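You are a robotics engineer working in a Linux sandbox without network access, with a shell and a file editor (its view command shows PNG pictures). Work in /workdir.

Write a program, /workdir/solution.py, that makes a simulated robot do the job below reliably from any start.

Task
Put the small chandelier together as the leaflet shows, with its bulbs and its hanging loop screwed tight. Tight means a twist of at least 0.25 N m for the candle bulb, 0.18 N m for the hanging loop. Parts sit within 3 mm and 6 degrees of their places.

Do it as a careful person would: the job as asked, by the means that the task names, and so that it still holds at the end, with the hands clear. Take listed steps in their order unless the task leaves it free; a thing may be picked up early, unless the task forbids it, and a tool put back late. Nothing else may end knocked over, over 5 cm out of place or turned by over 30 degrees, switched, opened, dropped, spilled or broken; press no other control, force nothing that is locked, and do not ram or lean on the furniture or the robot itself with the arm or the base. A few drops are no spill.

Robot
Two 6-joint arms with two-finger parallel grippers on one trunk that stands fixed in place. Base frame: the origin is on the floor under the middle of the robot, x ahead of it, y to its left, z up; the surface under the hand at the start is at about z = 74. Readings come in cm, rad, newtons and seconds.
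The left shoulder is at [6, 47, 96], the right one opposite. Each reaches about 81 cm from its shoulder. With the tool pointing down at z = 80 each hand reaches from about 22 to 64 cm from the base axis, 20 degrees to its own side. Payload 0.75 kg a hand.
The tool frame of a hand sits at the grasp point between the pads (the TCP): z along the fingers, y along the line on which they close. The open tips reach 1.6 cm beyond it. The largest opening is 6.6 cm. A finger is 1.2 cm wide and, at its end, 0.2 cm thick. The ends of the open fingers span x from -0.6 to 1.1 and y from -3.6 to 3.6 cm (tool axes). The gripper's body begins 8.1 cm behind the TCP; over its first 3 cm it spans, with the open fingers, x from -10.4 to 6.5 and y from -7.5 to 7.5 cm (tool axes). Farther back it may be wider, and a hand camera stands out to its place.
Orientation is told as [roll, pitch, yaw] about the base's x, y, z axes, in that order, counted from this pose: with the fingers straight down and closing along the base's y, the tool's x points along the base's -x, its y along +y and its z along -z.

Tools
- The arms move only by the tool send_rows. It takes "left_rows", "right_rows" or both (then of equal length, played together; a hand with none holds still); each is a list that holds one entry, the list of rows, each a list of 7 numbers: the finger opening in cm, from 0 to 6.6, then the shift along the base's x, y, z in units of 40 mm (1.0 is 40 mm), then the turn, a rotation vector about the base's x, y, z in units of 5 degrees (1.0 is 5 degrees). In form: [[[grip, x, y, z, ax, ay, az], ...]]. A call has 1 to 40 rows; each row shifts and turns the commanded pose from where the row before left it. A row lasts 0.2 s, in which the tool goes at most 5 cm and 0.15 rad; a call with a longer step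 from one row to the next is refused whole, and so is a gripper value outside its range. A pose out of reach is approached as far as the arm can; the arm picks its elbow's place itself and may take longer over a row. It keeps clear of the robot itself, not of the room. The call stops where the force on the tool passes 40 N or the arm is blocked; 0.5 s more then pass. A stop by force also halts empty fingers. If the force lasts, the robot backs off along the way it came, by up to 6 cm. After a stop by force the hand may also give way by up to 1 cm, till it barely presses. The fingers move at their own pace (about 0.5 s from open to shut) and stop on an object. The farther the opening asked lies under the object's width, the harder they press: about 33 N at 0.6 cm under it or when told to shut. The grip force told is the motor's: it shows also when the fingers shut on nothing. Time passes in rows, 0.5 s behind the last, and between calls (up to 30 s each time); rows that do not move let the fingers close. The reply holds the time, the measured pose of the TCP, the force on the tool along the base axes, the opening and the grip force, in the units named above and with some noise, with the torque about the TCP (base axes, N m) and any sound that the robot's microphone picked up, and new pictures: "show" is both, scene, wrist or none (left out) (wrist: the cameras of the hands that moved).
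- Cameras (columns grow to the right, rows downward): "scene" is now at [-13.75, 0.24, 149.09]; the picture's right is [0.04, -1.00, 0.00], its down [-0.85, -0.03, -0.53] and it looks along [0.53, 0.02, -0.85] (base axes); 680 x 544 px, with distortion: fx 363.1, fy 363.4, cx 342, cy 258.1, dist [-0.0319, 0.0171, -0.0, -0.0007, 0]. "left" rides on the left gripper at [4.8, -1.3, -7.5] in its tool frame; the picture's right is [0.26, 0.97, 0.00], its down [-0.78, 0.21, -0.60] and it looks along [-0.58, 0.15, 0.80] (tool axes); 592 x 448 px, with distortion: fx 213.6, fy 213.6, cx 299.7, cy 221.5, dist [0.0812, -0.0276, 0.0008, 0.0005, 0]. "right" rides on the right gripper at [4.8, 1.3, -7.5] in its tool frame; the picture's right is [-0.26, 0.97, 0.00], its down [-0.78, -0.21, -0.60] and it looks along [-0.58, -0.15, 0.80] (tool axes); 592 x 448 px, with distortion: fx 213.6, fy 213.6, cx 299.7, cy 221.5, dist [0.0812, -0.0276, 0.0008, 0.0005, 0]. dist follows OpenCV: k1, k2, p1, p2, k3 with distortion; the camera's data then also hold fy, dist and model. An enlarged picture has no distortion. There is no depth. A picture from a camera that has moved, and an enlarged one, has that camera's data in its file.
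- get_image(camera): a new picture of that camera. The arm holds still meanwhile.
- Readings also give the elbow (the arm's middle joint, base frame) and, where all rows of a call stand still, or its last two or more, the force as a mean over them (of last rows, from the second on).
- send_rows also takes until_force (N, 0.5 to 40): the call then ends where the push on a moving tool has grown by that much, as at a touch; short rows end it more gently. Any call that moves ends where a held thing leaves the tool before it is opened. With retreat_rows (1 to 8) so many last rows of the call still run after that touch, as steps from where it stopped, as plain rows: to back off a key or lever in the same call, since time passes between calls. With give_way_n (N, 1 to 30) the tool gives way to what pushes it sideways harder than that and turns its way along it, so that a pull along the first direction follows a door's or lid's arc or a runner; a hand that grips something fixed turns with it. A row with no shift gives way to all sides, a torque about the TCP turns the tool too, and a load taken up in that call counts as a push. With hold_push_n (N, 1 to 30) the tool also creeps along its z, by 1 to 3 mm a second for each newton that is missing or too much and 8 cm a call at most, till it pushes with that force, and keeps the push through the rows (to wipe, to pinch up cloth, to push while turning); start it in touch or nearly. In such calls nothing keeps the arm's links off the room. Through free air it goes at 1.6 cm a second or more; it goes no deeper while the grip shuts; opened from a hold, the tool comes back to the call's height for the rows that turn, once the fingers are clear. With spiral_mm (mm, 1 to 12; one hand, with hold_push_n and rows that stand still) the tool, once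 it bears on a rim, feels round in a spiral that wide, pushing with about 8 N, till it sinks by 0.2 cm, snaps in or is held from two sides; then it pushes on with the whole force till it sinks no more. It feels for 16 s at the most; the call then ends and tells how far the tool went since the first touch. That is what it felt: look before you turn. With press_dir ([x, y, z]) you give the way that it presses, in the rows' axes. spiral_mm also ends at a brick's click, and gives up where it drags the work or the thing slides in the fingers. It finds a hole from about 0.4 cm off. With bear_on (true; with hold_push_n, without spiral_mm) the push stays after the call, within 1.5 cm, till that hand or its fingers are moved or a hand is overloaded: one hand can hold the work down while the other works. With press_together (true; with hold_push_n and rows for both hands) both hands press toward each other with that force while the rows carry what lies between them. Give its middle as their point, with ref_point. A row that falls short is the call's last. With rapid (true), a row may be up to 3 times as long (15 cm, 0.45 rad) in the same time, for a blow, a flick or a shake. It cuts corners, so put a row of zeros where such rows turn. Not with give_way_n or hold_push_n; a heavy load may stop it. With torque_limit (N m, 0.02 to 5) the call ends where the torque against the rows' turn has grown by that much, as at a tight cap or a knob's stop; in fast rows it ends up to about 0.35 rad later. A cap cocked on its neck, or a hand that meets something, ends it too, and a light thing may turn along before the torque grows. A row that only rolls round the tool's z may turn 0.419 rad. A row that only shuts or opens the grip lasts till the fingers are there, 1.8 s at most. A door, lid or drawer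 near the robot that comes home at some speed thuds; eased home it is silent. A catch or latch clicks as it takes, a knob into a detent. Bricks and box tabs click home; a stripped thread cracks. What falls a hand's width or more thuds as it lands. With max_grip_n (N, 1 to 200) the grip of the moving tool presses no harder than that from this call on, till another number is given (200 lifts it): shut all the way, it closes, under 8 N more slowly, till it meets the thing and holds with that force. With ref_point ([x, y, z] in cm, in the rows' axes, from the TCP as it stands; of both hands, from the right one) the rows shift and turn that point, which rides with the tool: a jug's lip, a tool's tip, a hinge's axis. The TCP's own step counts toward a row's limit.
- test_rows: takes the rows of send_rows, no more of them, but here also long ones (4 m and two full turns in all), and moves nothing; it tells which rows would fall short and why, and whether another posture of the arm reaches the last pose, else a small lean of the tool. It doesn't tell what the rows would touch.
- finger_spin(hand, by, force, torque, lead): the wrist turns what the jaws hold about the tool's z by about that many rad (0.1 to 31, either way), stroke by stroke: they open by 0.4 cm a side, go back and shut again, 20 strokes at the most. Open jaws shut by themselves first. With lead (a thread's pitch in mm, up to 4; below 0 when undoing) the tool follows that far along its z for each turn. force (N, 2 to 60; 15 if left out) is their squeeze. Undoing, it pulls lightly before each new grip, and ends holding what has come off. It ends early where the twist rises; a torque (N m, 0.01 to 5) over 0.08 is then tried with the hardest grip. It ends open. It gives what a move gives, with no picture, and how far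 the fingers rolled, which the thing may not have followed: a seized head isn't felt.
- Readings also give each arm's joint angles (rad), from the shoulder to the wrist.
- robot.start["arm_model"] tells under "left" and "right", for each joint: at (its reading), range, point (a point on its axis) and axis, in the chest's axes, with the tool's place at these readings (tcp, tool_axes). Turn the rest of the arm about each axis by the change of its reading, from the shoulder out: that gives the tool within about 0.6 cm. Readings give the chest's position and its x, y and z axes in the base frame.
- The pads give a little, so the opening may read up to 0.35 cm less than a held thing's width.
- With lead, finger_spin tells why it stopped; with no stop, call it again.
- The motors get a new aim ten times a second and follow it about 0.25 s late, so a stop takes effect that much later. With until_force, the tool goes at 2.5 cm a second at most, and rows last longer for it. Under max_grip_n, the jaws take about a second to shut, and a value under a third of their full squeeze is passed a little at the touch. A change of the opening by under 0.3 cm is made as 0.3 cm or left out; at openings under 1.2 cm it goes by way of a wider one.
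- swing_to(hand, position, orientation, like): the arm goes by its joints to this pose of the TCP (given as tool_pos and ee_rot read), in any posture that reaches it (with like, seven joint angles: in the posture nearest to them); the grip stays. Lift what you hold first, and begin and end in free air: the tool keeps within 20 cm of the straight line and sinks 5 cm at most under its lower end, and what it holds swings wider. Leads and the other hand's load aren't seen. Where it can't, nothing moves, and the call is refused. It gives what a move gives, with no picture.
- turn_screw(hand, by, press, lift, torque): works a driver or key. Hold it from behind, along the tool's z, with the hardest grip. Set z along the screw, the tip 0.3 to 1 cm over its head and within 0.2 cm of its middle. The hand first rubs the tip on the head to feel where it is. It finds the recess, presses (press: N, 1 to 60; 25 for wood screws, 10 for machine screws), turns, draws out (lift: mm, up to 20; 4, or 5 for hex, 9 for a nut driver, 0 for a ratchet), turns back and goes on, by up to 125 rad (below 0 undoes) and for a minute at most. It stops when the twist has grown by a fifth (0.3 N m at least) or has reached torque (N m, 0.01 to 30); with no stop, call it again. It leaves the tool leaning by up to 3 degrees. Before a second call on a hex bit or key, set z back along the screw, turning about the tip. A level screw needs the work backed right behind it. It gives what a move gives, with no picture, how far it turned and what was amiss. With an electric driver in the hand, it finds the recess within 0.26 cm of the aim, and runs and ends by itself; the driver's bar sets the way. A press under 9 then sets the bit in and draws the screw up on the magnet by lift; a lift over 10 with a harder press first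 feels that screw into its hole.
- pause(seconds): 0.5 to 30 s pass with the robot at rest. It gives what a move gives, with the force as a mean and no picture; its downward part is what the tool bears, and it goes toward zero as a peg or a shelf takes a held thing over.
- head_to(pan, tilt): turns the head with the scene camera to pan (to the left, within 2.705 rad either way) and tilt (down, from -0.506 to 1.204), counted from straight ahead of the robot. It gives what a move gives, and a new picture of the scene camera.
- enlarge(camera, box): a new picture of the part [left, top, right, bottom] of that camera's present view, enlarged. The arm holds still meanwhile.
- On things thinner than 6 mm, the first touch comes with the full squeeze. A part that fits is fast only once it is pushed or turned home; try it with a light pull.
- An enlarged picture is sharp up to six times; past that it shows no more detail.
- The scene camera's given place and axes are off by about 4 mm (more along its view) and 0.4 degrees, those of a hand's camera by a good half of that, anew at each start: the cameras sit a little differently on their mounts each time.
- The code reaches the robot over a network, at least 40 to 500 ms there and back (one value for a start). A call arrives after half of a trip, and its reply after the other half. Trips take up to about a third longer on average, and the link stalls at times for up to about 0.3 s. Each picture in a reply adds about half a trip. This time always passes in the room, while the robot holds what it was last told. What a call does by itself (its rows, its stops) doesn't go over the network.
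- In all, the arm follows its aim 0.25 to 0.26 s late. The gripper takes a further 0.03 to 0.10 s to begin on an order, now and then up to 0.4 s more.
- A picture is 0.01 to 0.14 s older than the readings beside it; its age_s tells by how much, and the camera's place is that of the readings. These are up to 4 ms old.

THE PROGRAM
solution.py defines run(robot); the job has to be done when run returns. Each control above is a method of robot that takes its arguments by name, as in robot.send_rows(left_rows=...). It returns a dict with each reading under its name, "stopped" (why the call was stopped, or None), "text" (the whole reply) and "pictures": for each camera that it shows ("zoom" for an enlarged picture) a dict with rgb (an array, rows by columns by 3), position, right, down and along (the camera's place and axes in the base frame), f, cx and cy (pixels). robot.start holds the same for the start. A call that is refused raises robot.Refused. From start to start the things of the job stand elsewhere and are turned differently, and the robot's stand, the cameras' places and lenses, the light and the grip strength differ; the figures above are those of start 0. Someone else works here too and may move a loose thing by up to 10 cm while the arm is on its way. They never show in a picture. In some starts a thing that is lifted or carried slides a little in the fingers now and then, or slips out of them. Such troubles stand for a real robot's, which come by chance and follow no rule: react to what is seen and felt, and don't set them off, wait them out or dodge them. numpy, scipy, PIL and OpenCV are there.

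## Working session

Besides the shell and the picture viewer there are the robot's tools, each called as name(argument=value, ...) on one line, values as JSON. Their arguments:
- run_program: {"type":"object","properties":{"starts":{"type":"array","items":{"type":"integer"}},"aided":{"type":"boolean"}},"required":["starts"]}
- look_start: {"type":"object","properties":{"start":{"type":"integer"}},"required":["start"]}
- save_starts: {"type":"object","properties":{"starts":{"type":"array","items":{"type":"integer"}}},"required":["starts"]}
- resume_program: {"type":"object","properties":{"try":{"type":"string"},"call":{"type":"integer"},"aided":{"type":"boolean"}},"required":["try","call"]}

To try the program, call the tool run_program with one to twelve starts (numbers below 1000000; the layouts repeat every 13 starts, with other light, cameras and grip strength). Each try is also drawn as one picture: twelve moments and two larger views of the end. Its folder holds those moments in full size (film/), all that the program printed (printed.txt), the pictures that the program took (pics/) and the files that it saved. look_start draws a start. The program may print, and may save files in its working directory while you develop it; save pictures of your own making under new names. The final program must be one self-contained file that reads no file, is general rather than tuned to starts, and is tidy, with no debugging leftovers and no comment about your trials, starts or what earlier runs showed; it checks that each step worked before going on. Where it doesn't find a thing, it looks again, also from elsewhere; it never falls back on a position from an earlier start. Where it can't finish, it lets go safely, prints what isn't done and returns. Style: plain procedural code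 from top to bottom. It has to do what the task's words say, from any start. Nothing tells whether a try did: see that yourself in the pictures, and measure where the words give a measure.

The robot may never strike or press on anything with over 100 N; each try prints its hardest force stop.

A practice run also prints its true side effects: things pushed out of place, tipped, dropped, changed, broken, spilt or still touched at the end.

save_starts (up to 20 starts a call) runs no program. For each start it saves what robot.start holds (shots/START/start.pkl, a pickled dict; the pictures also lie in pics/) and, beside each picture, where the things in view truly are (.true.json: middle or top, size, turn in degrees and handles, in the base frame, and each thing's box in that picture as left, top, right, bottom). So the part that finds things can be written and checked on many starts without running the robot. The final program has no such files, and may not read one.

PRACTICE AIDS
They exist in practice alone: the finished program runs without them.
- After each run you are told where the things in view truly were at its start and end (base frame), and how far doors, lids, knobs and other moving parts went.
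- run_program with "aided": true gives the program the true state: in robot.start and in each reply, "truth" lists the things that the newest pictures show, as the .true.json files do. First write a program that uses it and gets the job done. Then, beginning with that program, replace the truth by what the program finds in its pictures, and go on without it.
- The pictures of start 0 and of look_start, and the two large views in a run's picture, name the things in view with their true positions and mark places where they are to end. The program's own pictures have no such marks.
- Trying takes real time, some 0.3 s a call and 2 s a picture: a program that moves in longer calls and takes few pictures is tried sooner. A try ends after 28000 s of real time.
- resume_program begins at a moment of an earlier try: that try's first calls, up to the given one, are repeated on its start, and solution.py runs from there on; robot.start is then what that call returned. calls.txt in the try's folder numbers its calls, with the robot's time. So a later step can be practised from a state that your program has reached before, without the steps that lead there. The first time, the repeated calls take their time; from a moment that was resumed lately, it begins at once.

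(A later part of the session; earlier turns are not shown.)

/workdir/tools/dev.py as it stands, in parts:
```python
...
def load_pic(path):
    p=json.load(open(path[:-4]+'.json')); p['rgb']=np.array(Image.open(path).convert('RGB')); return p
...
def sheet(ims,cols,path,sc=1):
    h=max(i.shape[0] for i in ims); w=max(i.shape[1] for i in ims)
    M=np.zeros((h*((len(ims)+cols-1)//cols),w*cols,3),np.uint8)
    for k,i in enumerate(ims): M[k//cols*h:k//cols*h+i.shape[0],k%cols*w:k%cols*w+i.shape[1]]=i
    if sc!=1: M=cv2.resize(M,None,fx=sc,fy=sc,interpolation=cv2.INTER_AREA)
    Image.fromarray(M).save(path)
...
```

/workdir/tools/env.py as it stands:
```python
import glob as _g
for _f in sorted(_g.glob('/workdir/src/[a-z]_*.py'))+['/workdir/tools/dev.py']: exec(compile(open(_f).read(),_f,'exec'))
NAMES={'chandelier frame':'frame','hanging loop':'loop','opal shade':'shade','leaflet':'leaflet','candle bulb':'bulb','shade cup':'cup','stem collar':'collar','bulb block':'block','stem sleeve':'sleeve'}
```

run_program(starts=[0,1,2,104,107,108,194,5008])

```text
start 0: the program ran to its end; ended at 573 s after 349 calls; force stops 0; side effects: none; picture: runs/033_start0/film.png
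truly, at the start (base frame, cm): chandelier frame middle [52.9, 3.6, 81.9], turned -94.0 degrees; shade cup middle [29.4, 21.8, 74.8], turned -3.0 degrees; opal shade middle [70.7, 14.9, 78.9], turned 119.0 degrees; shade cup middle [34.1, 8.0, 74.8], turned -136.0 degrees; opal shade middle [48.4, 25.4, 78.9], turned 138.0 degrees; shade cup middle [66.7, 31.7, 74.8], turned 109.0 degrees; opal shade middle [52.7, 44.1, 78.9], turned 80.0 degrees; stem sleeve middle [23.9, -20.4, 78.0], turned -145.0 degrees; stem collar middle [35.5, -32.6, 75.0], turned -40.0 degrees; candle bulb middle [58.0, -14.1, 75.6], turned -162.0 degrees; candle bulb middle [35.8, -7.6, 75.6], turned -158.0 degrees; candle bulb middle [51.2, -28.7, 75.6], turned -69.0 degrees; hanging loop middle [26.6, -2.1, 74.9], turned -6.0 degrees; bulb block middle [48.5, -19.5, 75.1], turned 0.0 degrees
truly, at the end (base frame, cm): chandelier frame middle [53.0, 3.7, 81.9], turned -94.0 degrees; shade cup middle [44.9, 14.7, 79.4], turned 66.0 degrees; opal shade middle [70.7, 14.9, 78.9], turned 119.0 degrees; shade cup middle [34.1, 8.0, 74.8], turned -136.0 degrees; opal shade middle [48.4, 25.4, 78.9], turned 138.0 degrees; shade cup middle [66.7, 31.7, 74.8], turned 109.0 degrees; opal shade middle [52.7, 44.1, 78.9], turned 80.0 degrees; stem sleeve middle [50.1, 4.0, 82.6], turned 91.0 degrees; stem collar middle [50.0, 4.0, 87.6], turned 62.0 degrees; candle bulb middle [58.0, -14.1, 75.6], turned -162.0 degrees; candle bulb middle [35.8, -7.6, 75.6], turned -158.0 degrees; candle bulb middle [51.2, -28.7, 75.6], turned -69.0 degrees; hanging loop middle [26.6, -2.1, 74.9], turned -6.0 degrees
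34 LOOK shade [53.9 44.5 78.9] 1.0 -> [53.8 44.4 78.9] 1.0
39 LOOK collar [ 36.  -32.7  75. ] 1.0 -> [ 36.  -32.7  75. ] 1.0
44 LOOK cup [34.9  8.1 74.8] 1.0 -> [34.9  8.1 74.8] 1.0
44 flipping
98 flip trouble the cup did not stay where it was set down
108 LOOK cup [ 35.9 -18.   74.8] 1.0 -> [ 36.  -18.1  74.8] 1.0
142 flipped collar [ 48.4 -42.1  75. ] -1.0
142 flipped cup [ 37.9 -51.9  74.8] -1.0
152 LOOK collar [ 48.3 -42.   75. ] -1.0 -> [ 48.4 -42.1  75. ] -1.0
157 LOOK cup [ 37.9 -51.9  74.8] -1.0 -> [ 37.9 -52.   74.8] -1.0
269 Trouble: the cup did not stay where it was set down
278 Trouble: the cup or a thing near it is not where it was
287 Trouble: the cup or a thing near it is not where it was
296 Trouble: the cup or a thing near it is not where it was
306 LOOK cup [ 42.9 -49.7  74.8] 1.0 -> [ 42.9 -49.7  74.8] 1.0
349 undone []

start 1: the program ran to its end; ended at 504 s after 335 calls; force stops 0; side effects: none; picture: runs/033_start1/film.png
truly, at the start (base frame, cm): chandelier frame middle [58.5, 14.5, 81.9], turned -88.0 degrees; shade cup middle [34.5, 12.5, 74.8], turned 85.0 degrees; opal shade middle [50.5, 32.7, 78.9], turned -178.0 degrees; shade cup middle [33.2, 37.3, 74.8], turned 33.0 degrees; opal shade middle [55.3, 51.3, 78.9], turned -86.0 degrees; shade cup middle [61.0, 39.3, 74.8], turned 56.0 degrees; opal shade middle [74.4, 34.1, 78.9], turned -87.0 degrees; stem sleeve middle [38.0, 4.9, 78.0], turned -155.0 degrees; stem collar middle [37.0, -19.4, 75.0], turned 20.0 degrees; candle bulb middle [51.9, -17.8, 75.6], turned -141.0 degrees; candle bulb middle [56.0, -2.6, 75.7], turned -93.0 degrees; candle bulb middle [37.4, -9.4, 75.6], turned -169.0 degrees; hanging loop middle [33.9, -0.5, 74.9], turned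 88.0 degrees; bulb block middle [53.5, -9.5, 75.1], turned 0.0 degrees
truly, at the end (base frame, cm): chandelier frame middle [58.5, 14.5, 81.9], turned -88.0 degrees; shade cup middle [34.5, 12.5, 74.8], turned 85.0 degrees; opal shade middle [50.5, 32.7, 78.9], turned -178.0 degrees; shade cup middle [67.4, 14.7, 79.4], turned 91.0 degrees; opal shade middle [55.3, 51.3, 78.9], turned -86.0 degrees; shade cup middle [61.0, 39.3, 74.8], turned 56.0 degrees; opal shade middle [74.4, 34.1, 78.9], turned -87.0 degrees; stem sleeve middle [55.6, 14.4, 82.6], turned 157.0 degrees; stem collar middle [55.5, 14.3, 87.6], turned 58.0 degrees; candle bulb middle [51.9, -17.8, 75.6], turned -141.0 degrees; candle bulb middle [56.0, -2.6, 75.7], turned -93.0 degrees; candle bulb middle [37.4, -9.4, 75.6], turned -169.0 degrees; hanging loop middle [33.9, -0.5, 74.9], turned 88.0 degrees
34 LOOK shade [55.6 50.8 78.9] 1.0 -> [55.4 50.7 78.9] 1.0
39 LOOK collar [ 36.8 -20.1  75. ] 1.0 -> [ 36.7 -20.1  75. ] 1.0
44 LOOK cup [34.5 12.  74.8] 1.0 -> [34.5 12.  74.8] 1.0
44 flipping
98 flip trouble the cup did not stay where it was set down
108 LOOK cup [35.9 30.6 74.8] 1.0 -> [35.9 30.6 74.8] 1.0
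125 flip trouble the cup did not stay where it was set down
135 LOOK cup [36.4 30.6 74.8] 1.0 -> [36.3 30.6 74.8] 1.0
170 flipped collar [25.9  6.1 75. ] -1.0
170 flipped cup [36.  28.2 74.8] -1.0
180 LOOK collar [26.3  6.1 75. ] 1.0 -> [25.9  6.  75. ] -1.0
185 LOOK cup [36.  28.2 74.8] -1.0 -> [36.  28.2 74.8] -1.0
335 undone []

start 2: the program ran to its end; ended at 456 s after 258 calls; force stops 0; side effects: none; picture: runs/033_start2/film.png
truly, at the start (base frame, cm): chandelier frame middle [39.4, 3.0, 81.9], turned -127.0 degrees; shade cup middle [61.3, 21.5, 74.8], turned 87.0 degrees; opal shade middle [74.3, 39.4, 78.9], turned 126.0 degrees; shade cup middle [43.4, 29.1, 74.8], turned 63.0 degrees; opal shade middle [56.2, 33.9, 78.9], turned 32.0 degrees; shade cup middle [62.9, 9.6, 74.8], turned -96.0 degrees; opal shade middle [36.8, 42.3, 78.9], turned -3.0 degrees; stem sleeve middle [37.9, -27.1, 78.0], turned -2.0 degrees; stem collar middle [56.4, -40.1, 75.0], turned 103.0 degrees; candle bulb middle [33.0, -19.1, 75.6], turned 84.0 degrees; candle bulb middle [62.8, -5.4, 75.6], turned 95.0 degrees; candle bulb middle [53.9, -28.6, 75.6], turned 58.0 degrees; hanging loop middle [39.7, -35.9, 74.9], turned -175.0 degrees; bulb block middle [48.5, -19.5, 75.1], turned 0.0 degrees
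truly, at the end (base frame, cm): chandelier frame middle [39.4, 3.0, 81.9], turned -127.0 degrees; shade cup middle [61.3, 21.5, 74.8], turned 87.0 degrees; opal shade middle [74.3, 39.4, 78.9], turned 126.0 degrees; shade cup middle [38.6, 16.4, 79.4], turned -15.0 degrees; opal shade middle [56.2, 33.9, 78.9], turned 32.0 degrees; shade cup middle [62.9, 9.6, 74.8], turned -96.0 degrees; opal shade middle [36.8, 42.3, 78.9], turned -3.0 degrees; stem sleeve middle [37.1, 4.8, 82.6], turned 142.0 degrees; stem collar middle [37.1, 4.8, 87.6], turned -17.0 degrees; candle bulb middle [33.0, -19.1, 75.6], turned 84.0 degrees; candle bulb middle [65.2, -5.0, 75.7], turned 114.0 degrees; candle bulb middle [53.9, -28.6, 75.6], turned 58.0 degrees; hanging loop middle [39.7, -35.9, 74.9], turned -175.0 degrees
34 LOOK shade [74.7 39.5 78.9] 1.0 -> [74.5 39.3 78.9] 1.0
39 LOOK collar [ 55.7 -40.1  75. ] -1.0 -> [ 55.7 -40.1  75. ] -1.0
44 LOOK cup [61.6 21.4 74.8] 1.0 -> [61.6 21.4 74.8] 1.0
44 flipping
80 flipped collar [ 55.7 -40.1  75. ] -1.0
80 flipped cup [52.2 48.  74.8] -1.0
90 LOOK collar [ 55.7 -40.1  75. ] -1.0 -> [ 56.4 -40.6  75. ] 1.0
95 LOOK cup [52.2 48.  74.8] -1.0 -> [52.2 48.  74.8] -1.0
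101 Trouble: the jaws missed the bulb
113 LOOK bulb [65.5 -5.4 75.6] -0.0 -> [65.4 -5.3 75.7] -0.0
258 undone []

start 104: the program ran to its end; ended at 614 s after 343 calls; force stops 0; side effects: none; picture: runs/033_start104/film.png
truly, at the start (base frame, cm): chandelier frame middle [52.9, 3.6, 81.9], turned -94.0 degrees; shade cup middle [29.4, 21.8, 74.8], turned -3.0 degrees; opal shade middle [70.7, 14.9, 78.9], turned 119.0 degrees; shade cup middle [34.1, 8.0, 74.8], turned -136.0 degrees; opal shade middle [48.4, 25.4, 78.9], turned 138.0 degrees; shade cup middle [66.7, 31.7, 74.8], turned 109.0 degrees; opal shade middle [52.7, 44.1, 78.9], turned 80.0 degrees; stem sleeve middle [23.9, -20.4, 78.0], turned -145.0 degrees; stem collar middle [35.4, -32.6, 75.0], turned -40.0 degrees; candle bulb middle [57.9, -14.1, 75.6], turned -162.0 degrees; candle bulb middle [35.8, -7.6, 75.6], turned -158.0 degrees; candle bulb middle [51.2, -28.7, 75.6], turned -69.0 degrees; hanging loop middle [26.6, -2.1, 74.9], turned -6.0 degrees; bulb block middle [48.5, -19.5, 75.1], turned 0.0 degrees
truly, at the end (base frame, cm): chandelier frame middle [52.9, 3.6, 81.9], turned -94.0 degrees; shade cup middle [44.8, 14.5, 79.4], turned 87.0 degrees; opal shade middle [70.7, 14.9, 78.9], turned 119.0 degrees; shade cup middle [34.1, 8.0, 74.8], turned -136.0 degrees; opal shade middle [48.4, 25.4, 78.9], turned 138.0 degrees; shade cup middle [66.7, 31.7, 74.8], turned 109.0 degrees; opal shade middle [52.7, 44.1, 78.9], turned 80.0 degrees; stem sleeve middle [50.0, 3.9, 82.6], turned 71.0 degrees; stem collar middle [50.0, 3.9, 87.6], turned -117.0 degrees; candle bulb middle [57.2, -51.8, 75.6], turned -75.0 degrees; candle bulb middle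 [35.8, -7.6, 75.6], turned -158.0 degrees; candle bulb middle [51.2, -28.7, 75.6], turned -69.0 degrees; hanging loop middle [26.6, -2.1, 74.9], turned -6.0 degrees
34 LOOK shade [52.2 44.3 78.9] 1.0 -> [52.1 44.3 78.9] 1.0
39 LOOK collar [ 33.9 -32.3  75. ] -1.0 -> [ 34.4 -32.7  75. ] 1.0
44 LOOK cup [33.3  8.1 74.8] 1.0 -> [33.3  8.1 74.8] 1.0
44 flipping
71 flip trouble stopped in row 1 (right hand): the held thing left the tool; the commanded pose is now the measured 
85 LOOK collar [ 42.7 -44.3  75. ] -1.0 -> [ 42.7 -44.4  75. ] -1.0
120 flipped collar [ 42.7 -44.4  75. ] -1.0
120 flipped cup [26.  11.8 74.8] -1.0
130 LOOK collar [ 42.7 -44.3  75. ] -1.0 -> [ 42.7 -44.4  75. ] -1.0
135 LOOK cup [26.  11.9 74.8] -1.0 -> [26.  11.8 74.8] -1.0
343 undone []

start 107: the program ran to its end; ended at 4488 s after 2030 calls; force stops 0; side effects: none; picture: runs/033_start107/film.png
truly, at the start (base frame, cm): chandelier frame middle [58.4, -0.7, 81.9], turned -90.0 degrees; shade cup middle [38.1, 17.4, 74.8], turned -32.0 degrees; opal shade middle [51.2, 21.0, 78.9], turned 138.0 degrees; shade cup middle [66.5, 19.6, 74.8], turned -104.0 degrees; opal shade middle [28.5, 19.1, 78.9], turned 23.0 degrees; shade cup middle [51.8, 34.0, 74.8], turned -172.0 degrees; opal shade middle [66.6, 30.1, 78.9], turned -130.0 degrees; stem sleeve middle [47.6, -32.0, 78.0], turned -59.0 degrees; stem collar middle [57.3, -35.3, 75.0], turned 107.0 degrees; candle bulb middle [43.3, -7.4, 75.6], turned 111.0 degrees; candle bulb middle [40.2, 9.5, 75.6], turned 42.0 degrees; candle bulb middle [38.3, -0.5, 75.6], turned -116.0 degrees; hanging loop middle [34.9, -12.1, 74.9], turned -102.0 degrees; bulb block middle [53.5, -19.5, 75.1], turned 0.0 degrees
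truly, at the end (base frame, cm): chandelier frame middle [58.4, -0.7, 81.9], turned -90.0 degrees; shade cup middle [35.6, 27.9, 74.8], turned -14.0 degrees; opal shade middle [51.2, 21.0, 78.9], turned 138.0 degrees; shade cup middle [66.5, 19.6, 74.8], turned -104.0 degrees; opal shade middle [28.5, 19.1, 78.9], turned 23.0 degrees; shade cup middle [53.7, 47.9, 74.8], turned -56.0 degrees; opal shade middle [66.6, 30.1, 78.9], turned -130.0 degrees; stem sleeve middle [55.4, -0.6, 82.6], turned -56.0 degrees; stem collar middle [55.5, -0.7, 87.6], turned 176.0 degrees; candle bulb middle [43.3, -7.4, 75.6], turned 111.0 degrees; candle bulb middle [40.2, 9.5, 75.6], turned 42.0 degrees; candle bulb middle [38.3, -0.5, 75.6], turned -117.0 degrees; hanging loop middle [34.9, -12.1, 74.9], turned -102.0 degrees
34 LOOK shade [51.6 21.  78.9] 1.0 -> [51.6 21.  78.9] 1.0
39 LOOK collar [ 57.9 -35.5  75. ] 1.0 -> [ 57.9 -35.5  75. ] 1.0
44 LOOK cup [66.9 19.6 74.8] 1.0 -> [66.9 19.6 74.8] 1.0
44 flipping
48 flip trouble the collar or a thing near it is not where it was
58 LOOK collar [ 53.8 -40.   75. ] -1.0 -> [ 53.8 -40.   75. ] -1.0
75 flip trouble the cup did not stay where it was set down
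85 LOOK cup [39.6 44.4 74.8] 1.0 -> [39.6 44.4 74.8] 1.0
102 flip trouble the cup did not stay where it was set down
112 LOOK cup [39.6 43.8 74.8] 1.0 -> [39.8 44.  74.8] -1.0
112 flipped collar [ 53.8 -40.   75. ] -1.0
112 flipped cup [39.8 44.  74.8] -1.0
120 LOOK collar [ 53.8 -40.   75. ] -1.0 -> [ 54.5 -40.5  75. ] 1.0
125 LOOK cup [39.6 43.8 74.8] 1.0 -> [39.6 43.8 74.8] 1.0
252 Trouble: stopped in row 6 (left hand): the held thing left the tool; the commanded pose is now the measured o
266 LOOK cup [45.7 36.3 74.8] 1.0 -> [45.7 36.3 74.8] 1.0
508 Trouble: stopped in row 4 (left hand): the held thing left the tool; the commanded pose is now the measured o
522 LOOK cup [54.  48.  74.8] 1.0 -> [54.  48.  74.8] 1.0
1866 Trouble: stopped in row 4 (right hand): the held thing left the tool; the commanded pose is now the measured 
1880 LOOK cup [26.3 -2.9 74.8] 1.0 -> [26.3 -2.9 74.8] 1.0
2030 undone ['cup']

start 108: the program ran to its end; ended at 622 s after 365 calls; force stops 0; side effects: none; picture: runs/033_start108/film.png
truly, at the start (base frame, cm): chandelier frame middle [52.4, 18.7, 81.9], turned -92.0 degrees; shade cup middle [43.9, 40.2, 74.8], turned 75.0 degrees; opal shade middle [33.9, 21.5, 78.9], turned -1.0 degrees; shade cup middle [28.3, 29.7, 74.8], turned 161.0 degrees; opal shade middle [58.3, 41.1, 78.9], turned -134.0 degrees; shade cup middle [59.2, 51.3, 74.8], turned 11.0 degrees; opal shade middle [73.9, 44.5, 78.9], turned 94.0 degrees; stem sleeve middle [34.8, 8.8, 78.0], turned -24.0 degrees; stem collar middle [52.3, -11.7, 75.0], turned -158.0 degrees; candle bulb middle [46.5, -27.3, 75.6], turned -159.0 degrees; candle bulb middle [32.1, -4.1, 75.6], turned -4.0 degrees; candle bulb middle [68.3, 23.5,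 75.6], turned 66.0 degrees; hanging loop middle [59.4, -21.9, 74.9], turned -95.0 degrees; bulb block middle [48.5, -4.5, 75.1], turned 0.0 degrees
truly, at the end (base frame, cm): chandelier frame middle [52.4, 18.7, 81.9], turned -92.0 degrees; shade cup middle [43.9, 40.2, 74.8], turned 75.0 degrees; opal shade middle [33.9, 21.5, 78.9], turned -1.0 degrees; shade cup middle [43.9, 29.2, 79.4], turned 129.0 degrees; opal shade middle [58.3, 41.1, 78.9], turned -134.0 degrees; shade cup middle [59.2, 51.3, 74.8], turned 11.0 degrees; opal shade middle [73.9, 44.5, 78.9], turned 94.0 degrees; stem sleeve middle [49.4, 18.9, 82.6], turned -69.0 degrees; stem collar middle [49.5, 18.8, 87.6], turned 142.0 degrees; candle bulb middle [46.5, -27.3, 75.6], turned -159.0 degrees; candle bulb middle [32.1, -4.1, 75.6], turned -4.0 degrees; candle bulb middle [33.9, 51.9, 75.6], turned -106.0 degrees; hanging loop middle [59.4, -21.9, 74.9], turned -95.0 degrees
34 LOOK shade [34.1 21.5 78.9] 1.0 -> [34.1 21.5 78.9] 1.0
39 LOOK collar [ 51.9 -11.7  75. ] -1.0 -> [ 52.6 -11.8  75. ] 1.0
44 LOOK cup [59.2 51.4 74.8] 1.0 -> [59.2 51.4 74.8] 1.0
44 flipping
48 flip trouble the collar or a thing near it is not where it was
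58 LOOK collar [ 49.6 -16.3  75. ] -1.0 -> [ 50.2 -16.5  75. ] 1.0
112 flip trouble the cup did not stay where it was set down
122 LOOK cup [ 25.5 -22.8  74.8] 1.0 -> [ 25.4 -22.8  74.8] 1.0
157 flipped collar [ 34.1 -18.   75. ] -1.0
157 flipped cup [26.1  4.1 74.8] -1.0
167 LOOK collar [ 34.1 -18.   75. ] -1.0 -> [ 34.1 -18.   75. ] -1.0
172 LOOK cup [26.1  4.1 74.8] -1.0 -> [26.   4.1 74.8] -1.0
365 undone []

start 194: the program ran to its end; ended at 564 s after 305 calls; force stops 0; side effects: none; picture: runs/033_start194/film.png
truly, at the start (base frame, cm): chandelier frame middle [55.6, 22.7, 81.9], turned -86.0 degrees; shade cup middle [53.8, 42.2, 74.8], turned -106.0 degrees; opal shade middle [44.7, 56.1, 78.9], turned 72.0 degrees; shade cup middle [33.7, 26.2, 74.8], turned 62.0 degrees; opal shade middle [44.0, 45.2, 78.9], turned 145.0 degrees; shade cup middle [69.9, 45.4, 74.8], turned 107.0 degrees; opal shade middle [74.2, 32.0, 78.9], turned -164.0 degrees; stem sleeve middle [73.4, 25.3, 78.0], turned -177.0 degrees; stem collar middle [57.9, -17.3, 75.0], turned 148.0 degrees; candle bulb middle [48.1, -14.4, 75.6], turned 1.0 degrees; candle bulb middle [38.0, 9.8, 75.6], turned -22.0 degrees; candle bulb middle [32.6, 3.4, 75.6], turned 140.0 degrees; hanging loop middle [50.9, -7.1, 74.9], turned -68.0 degrees; bulb block middle [53.5, 0.5, 75.1], turned 0.0 degrees
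truly, at the end (base frame, cm): chandelier frame middle [55.6, 22.7, 81.9], turned -86.0 degrees; shade cup middle [53.8, 42.2, 74.8], turned -106.0 degrees; opal shade middle [44.7, 56.1, 78.9], turned 72.0 degrees; shade cup middle [64.4, 23.2, 79.4], turned -51.0 degrees; opal shade middle [44.0, 45.2, 78.9], turned 145.0 degrees; shade cup middle [69.9, 45.4, 74.8], turned 107.0 degrees; opal shade middle [30.7, 37.6, 78.9], turned 53.0 degrees; stem sleeve middle [52.7, 22.5, 82.6], turned -145.0 degrees; stem collar middle [52.6, 22.5, 87.6], turned 92.0 degrees; candle bulb middle [48.1, -14.4, 75.6], turned 1.0 degrees; candle bulb middle [38.0, 9.8, 75.6], turned -22.0 degrees; candle bulb middle [32.6, 3.4, 75.6], turned 140.0 degrees; hanging loop middle [50.9, -7.1, 74.9], turned -68.0 degrees
34 LOOK shade [43.6 45.6 78.9] 1.0 -> [43.5 45.6 78.9] 1.0
39 LOOK collar [ 56.2 -16.9  76.4] 0.0 -> [ 57.6 -17.2  75. ] 1.0
44 LOOK cup [53.3 42.5 74.8] 1.0 -> [53.3 42.5 74.8] 1.0
44 flipping
117 flipped collar [26.1 -7.9 75. ] -1.0
117 flipped cup [34.1 24.  74.8] -1.0
127 LOOK collar [26.6 -8.  75. ] 1.0 -> [26.1 -8.  75. ] -1.0
132 LOOK cup [34.1 24.  74.8] -1.0 -> [34.1 24.  74.8] -1.0
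305 undone []

start 5008: the program ran to its end; ended at 2165 s after 1254 calls; force stops 0; side effects: none; picture: runs/033_start5008/film.png
truly, at the start (base frame, cm): chandelier frame middle [58.4, -0.7, 81.9], turned -90.0 degrees; shade cup middle [38.1, 17.4, 74.8], turned -32.0 degrees; opal shade middle [51.2, 21.0, 78.9], turned 138.0 degrees; shade cup middle [66.5, 19.6, 74.8], turned -104.0 degrees; opal shade middle [28.5, 19.1, 78.9], turned 23.0 degrees; shade cup middle [51.8, 34.0, 74.8], turned -172.0 degrees; opal shade middle [66.6, 30.1, 78.9], turned -130.0 degrees; stem sleeve middle [47.6, -32.0, 78.0], turned -59.0 degrees; stem collar middle [57.3, -35.3, 75.0], turned 107.0 degrees; candle bulb middle [43.3, -7.4, 75.6], turned 111.0 degrees; candle bulb middle [40.2, 9.5, 75.6], turned 42.0 degrees; candle bulb middle [38.3, -0.5, 75.6], turned -116.0 degrees; hanging loop middle [34.9, -12.1, 74.9], turned -102.0 degrees; bulb block middle [53.5, -19.5, 75.1], turned 0.0 degrees
truly, at the end (base frame, cm): chandelier frame middle [58.5, -0.6, 81.9], turned -90.0 degrees; shade cup middle [31.2, 9.9, 74.8], turned 171.0 degrees; opal shade middle [51.2, 21.0, 78.9], turned 138.0 degrees; shade cup middle [66.5, 19.6, 74.8], turned -104.0 degrees; opal shade middle [28.5, 19.1, 78.9], turned 23.0 degrees; shade cup middle [51.8, 34.0, 74.8], turned -172.0 degrees; opal shade middle [66.6, 30.1, 78.9], turned -130.0 degrees; stem sleeve middle [55.6, -0.6, 82.6], turned -55.0 degrees; stem collar middle [55.6, -0.5, 87.6], turned 53.0 degrees; candle bulb middle [43.3, -7.4, 75.6], turned 111.0 degrees; candle bulb middle [40.2, 9.5, 75.6], turned 42.0 degrees; candle bulb middle [38.3, -0.5, 75.6], turned -117.0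 degrees; hanging loop middle [34.9, -12.1, 74.9], turned -102.0 degrees
34 LOOK shade [50.7 21.3 78.9] 1.0 -> [50.7 21.3 78.9] 1.0
39 LOOK collar [ 56.3 -34.8  75. ] -1.0 -> [ 57.  -35.2  75. ] 1.0
44 LOOK cup [51.3 34.4 74.8] 1.0 -> [51.3 34.3 74.8] 1.0
44 flipping
99 flip trouble the cup did not stay where it was set down
112 LOOK cup [40.1 43.9 74.8] 1.0 -> [40.1 43.9 74.8] 1.0
147 flipped collar [26.3 -3.9 75. ] -1.0
147 flipped cup [44.1 52.1 74.8] -1.0
157 LOOK collar [26.8 -4.  75. ] 1.0 -> [26.3 -3.9 75. ] -1.0
162 LOOK cup [44.1 52.1 74.8] -1.0 -> [44.1 52.1 74.8] -1.0
709 Trouble: the cup or a thing near it is not where it was
719 LOOK cup [29.2 10.7 74.8] -1.0 -> [29.2 10.7 74.8] -1.0
862 Trouble: the cup did not stay where it was set down
872 LOOK cup [40.4 44.7 74.8] 1.0 -> [40.4 44.7 74.8] 1.0
949 Trouble: stopped in row 1 (left hand): the held thing left the tool; the commanded pose is now the measured o
963 LOOK cup [38.3 52.  74.8] 1.0 -> [38.3 52.  74.8] 1.0
1128 Trouble: stopped in row 4 (right hand): the held thing left the tool; the commanded pose is now the measured 
1142 LOOK cup [26.   3.9 74.8] 1.0 -> [26.   3.9 74.8] 1.0
1217 Trouble: stopped in row 4 (right hand): the held thing left the tool; the commanded pose is now the measured 
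1231 LOOK cup [30.3 10.1 74.8] 1.0 -> [30.3 10.1 74.8] 1.0
1240 Trouble: stopped in row 4 (right hand): the held thing left the tool; the commanded pose is now the measured 
1254 LOOK cup [30.7 10.2 74.8] 1.0 -> [30.7 10.1 74.8] 1.0
1254 undone ['cup']
```

```bash
cd /workdir; grep -E "CARRY|DRAG" runs/033_start107/trace.txt | sed -n '5,16p' | cut -c1-130; echo; grep -E "^#(26|27|28|29|30)[0-9] " runs/033_start0/trace.txt | cut -c1-150; grep -B3 -E "^#(39) closely" runs/033_start2/trace.txt | cut -c1-150;  grep -B3 -E "^#(58|112) closely" runs/033_start107/trace.txt | cut -c1-150; ls runs/033_start2/pics | wc -l
```

```text
#171 CARRY collar right [ 54.54 -40.46  75.  ] -> [55.93 -0.74 86.58] lean 41.00 0.00
#208 CARRY cup left [52.23 34.09 74.81] -> [54. 46. 74.] lean -0.00 0.00
#227 CARRY cup left [53.82 45.82 74.82] -> [40. 30. 74.] lean 20.00 0.00
#245 CARRY cup left [40.12 30.02 74.82] -> [52. 52. 74.] lean -0.00 0.00
#266 CARRY cup left [45.66 36.27 74.81] -> [54. 48. 74.] lean -20.00 0.00
#283 CARRY cup left [54.12 47.93 74.82] -> [52. 36. 74.] lean 32.00 0.00
#300 CARRY cup left [51.97 35.85 74.81] -> [54. 50. 74.] lean 20.00 0.00
#317 CARRY cup left [53.91 50.   74.82] -> [54. 36. 74.] lean -20.00 0.00
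#335 CARRY cup left [54.12 35.97 74.82] -> [52. 52. 74.] lean 41.00 0.00
#352 CARRY cup left [52.18 52.03 74.81] -> [54. 38. 74.] lean 32.00 0.00
#372 CARRY cup left [53.99 37.92 74.8 ] -> [54. 50. 74.] lean 41.00 0.00
#390 CARRY cup left [54.17 50.08 74.81] -> [52. 36. 74.] lean -0.00 0.00

#261 obs  [0.09 0.03 -0.03|0.2 -0.2 -0.1] cu [0.03 -0.01 -0.14|1.0 -1.9 -0.2] ['146/170']
#269 obs  [0.05 -0.00 -0.04|-0.2 -0.0 -0.1] cu [-0.02 1.55 -1.91|-49.1 -0.5 0.2] ['62/154']
#269 obs  [0.06 0.01 -0.05|-0.2 -0.0 -0.1] cu [-0.00 -0.02 -0.08|-0.6 -0.1 0.0] ['56/150']
#274 refreshed []
#274 CARRY cup right [ 41.89 -48.24  76.81] -> [45.86 14.64 78.56] lean -55.00 0.00
#276 obs  [0.08 0.21 0.02|-0.1 0.1 -0.0] cu [0.00 -0.55 0.20|-9.2 -0.0 0.1] ['23/85']
#278 obs  [0.01 -0.27 -0.05|0.2 0.1 -0.0] cu [-0.00 1.14 0.07|8.2 0.0 -0.1] ['44/105']
#283 refreshed []
#283 CARRY cup right [ 41.44 -48.64  76.81] -> [45.87 14.63 78.56] lean -55.00 0.00
#285 obs  [0.00 0.00 -0.01|-0.0 0.0 0.1] cu [0.00 -0.01 -0.01|-16.9 -0.2 0.2] ['27/82']
#287 obs  [0.08 0.29 0.00|-0.2 0.1 0.1] cu [-0.00 -0.14 -0.15|16.2 0.0 -0.2] ['48/112']
#292 refreshed []
#292 CARRY cup right [ 41.64 -48.58  76.81] -> [45.87 14.63 78.56] lean -64.00 0.00
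#294 obs  [0.11 0.43 -0.12|-0.2 0.0 -0.1] cu [0.01 -1.02 0.40|-37.7 -0.2 0.6] ['32/62']
#296 obs  [-0.06 -0.08 0.11|-0.2 -0.1 -0.0] cu [0.01 0.24 0.60|-0.8 0.0 0.0] ['37/99']
#301 lost cup [ 41.18 -48.27  76.81] 19 45
#301 refreshed []
#303 obs  [0.01 0.00 -0.02|-0.0 0.1 -0.0] cu [0.02 -0.01 -0.00|-0.0 -0.0 -0.0] ['62/69']
#306 closely cup [ 42.9  -49.73  74.82] 1.00
#306 CARRY cup right [ 42.9  -49.73  74.82] -> [45.87 14.63 78.56] lean -48.00 0.00
#308 obs  [0.13 -0.13 -0.00|-0.2 -0.3 -0.1] cu [0.06 -0.07 -0.00|-0.0 0.0 0.0] ['78/81']
#34 closely shade [74.48 39.34 78.91] 1.00
LOOK shade [74.7 39.5 78.9] 1.0 -> [74.5 39.3 78.9] 1.0
#36 obs  [-0.00 -0.09 -0.35|1.4 -0.4 0.6] co [-0.55 -0.62 0.01|-0.0 0.0 -0.0] ['35/46']
#39 closely collar [ 55.69 -40.13  74.99] -1.00
#53 lost collar [ 57.36 -36.58  74.99] 5 24
#53 refreshed []
#55 obs  [0.02 0.03 -0.60|1.4 0.1 0.4] co [-0.61 -0.56 0.01|-0.0 0.0 -0.0] ['40/45']
#58 closely collar [ 53.82 -40.02  75.  ] -1.00
--
#107 lost cup [40.77 45.54 76.81] 6 38
#107 refreshed []
#109 obs  [-0.13 0.01 -0.17|-0.6 0.3 0.1] cu [0.16 0.14 -0.00|0.0 -0.0 -0.0] ['60/68']
#112 closely cup [39.83 43.97 74.82] -1.00
156
```

```bash
cd /workdir && cat > tmp/lk.py <<'EOF'
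exec(open('tools/env.py').read())
def picmap(run):
    d=glob.glob('/workdir/runs/%s'%run)[0]; L=pickle.load(open(d+'/log.pkl','rb')); pics=sorted(glob.glob(d+'/pics/*.png'),key=lambda p:int(p.split('/')[-1].split('_')[0]))
    shots=[i+1 for i,e in enumerate(L) if e and e[0] in('get_image','enlarge','head_to')]; return L,dict(zip(shots[::-1],pics[::-1]))
if __name__=='__main__':
    ims=[]
    for run,n in(('033_start2',39),('033_start107',58),('033_start107',112)):
        L,m=picmap(run); h=max(k for k in m if k<n)
        ims+=[np.array(Image.open(glob.glob('runs/%s/v%04d.jpg'%(run,h))[0])),load_pic(m[n])['rgb']]
    sheet(ims[::2]+ims[1::2],3,'tmp/m.png',.75)
EOF
python tmp/lk.py
```

```text
(no output)
```

View /workdir/tmp/m.png

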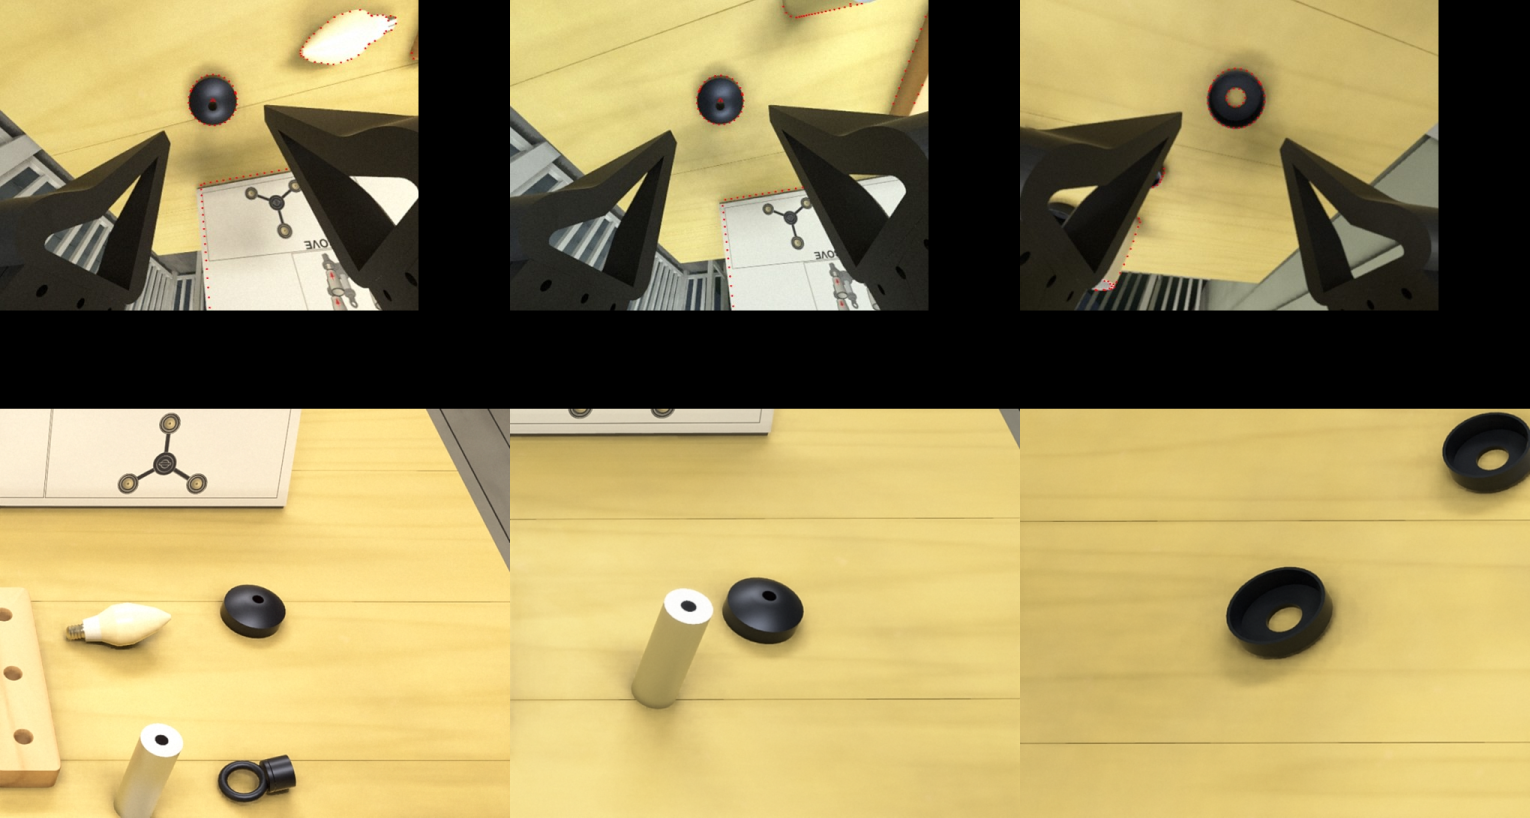

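```bash
cd /workdir && ls && wc -l src/*.py && ls runs 2>/dev/null | tail -30
```

```text
pics
runs
shots
solution.py
src
start0
tmp
tools
   106 src/a_base.py
   126 src/b_shapes.py
   299 src/c_edges.py
   182 src/d_arm.py
   171 src/e_find.py
   157 src/f_look.py
   371 src/g_plan.py
    46 src/h_slots.py
   533 src/i_move.py
    97 src/j_job.py
    83 src/k_run.py
  2171 total
031_start171
031_start172
031_start173
031_start174
031_start175
031_start176
031_start177
031_start178
031_start179
031_start180
032_start181
032_start194
032_start5005
032_start5006
032_start5007
032_start5008
032_start5009
032_start5011
032_start5013
032_start5014
032_start5015
032_start5016
033_start0
033_start1
033_start104
033_start107
033_start108
033_start194
033_start2
033_start5008
```

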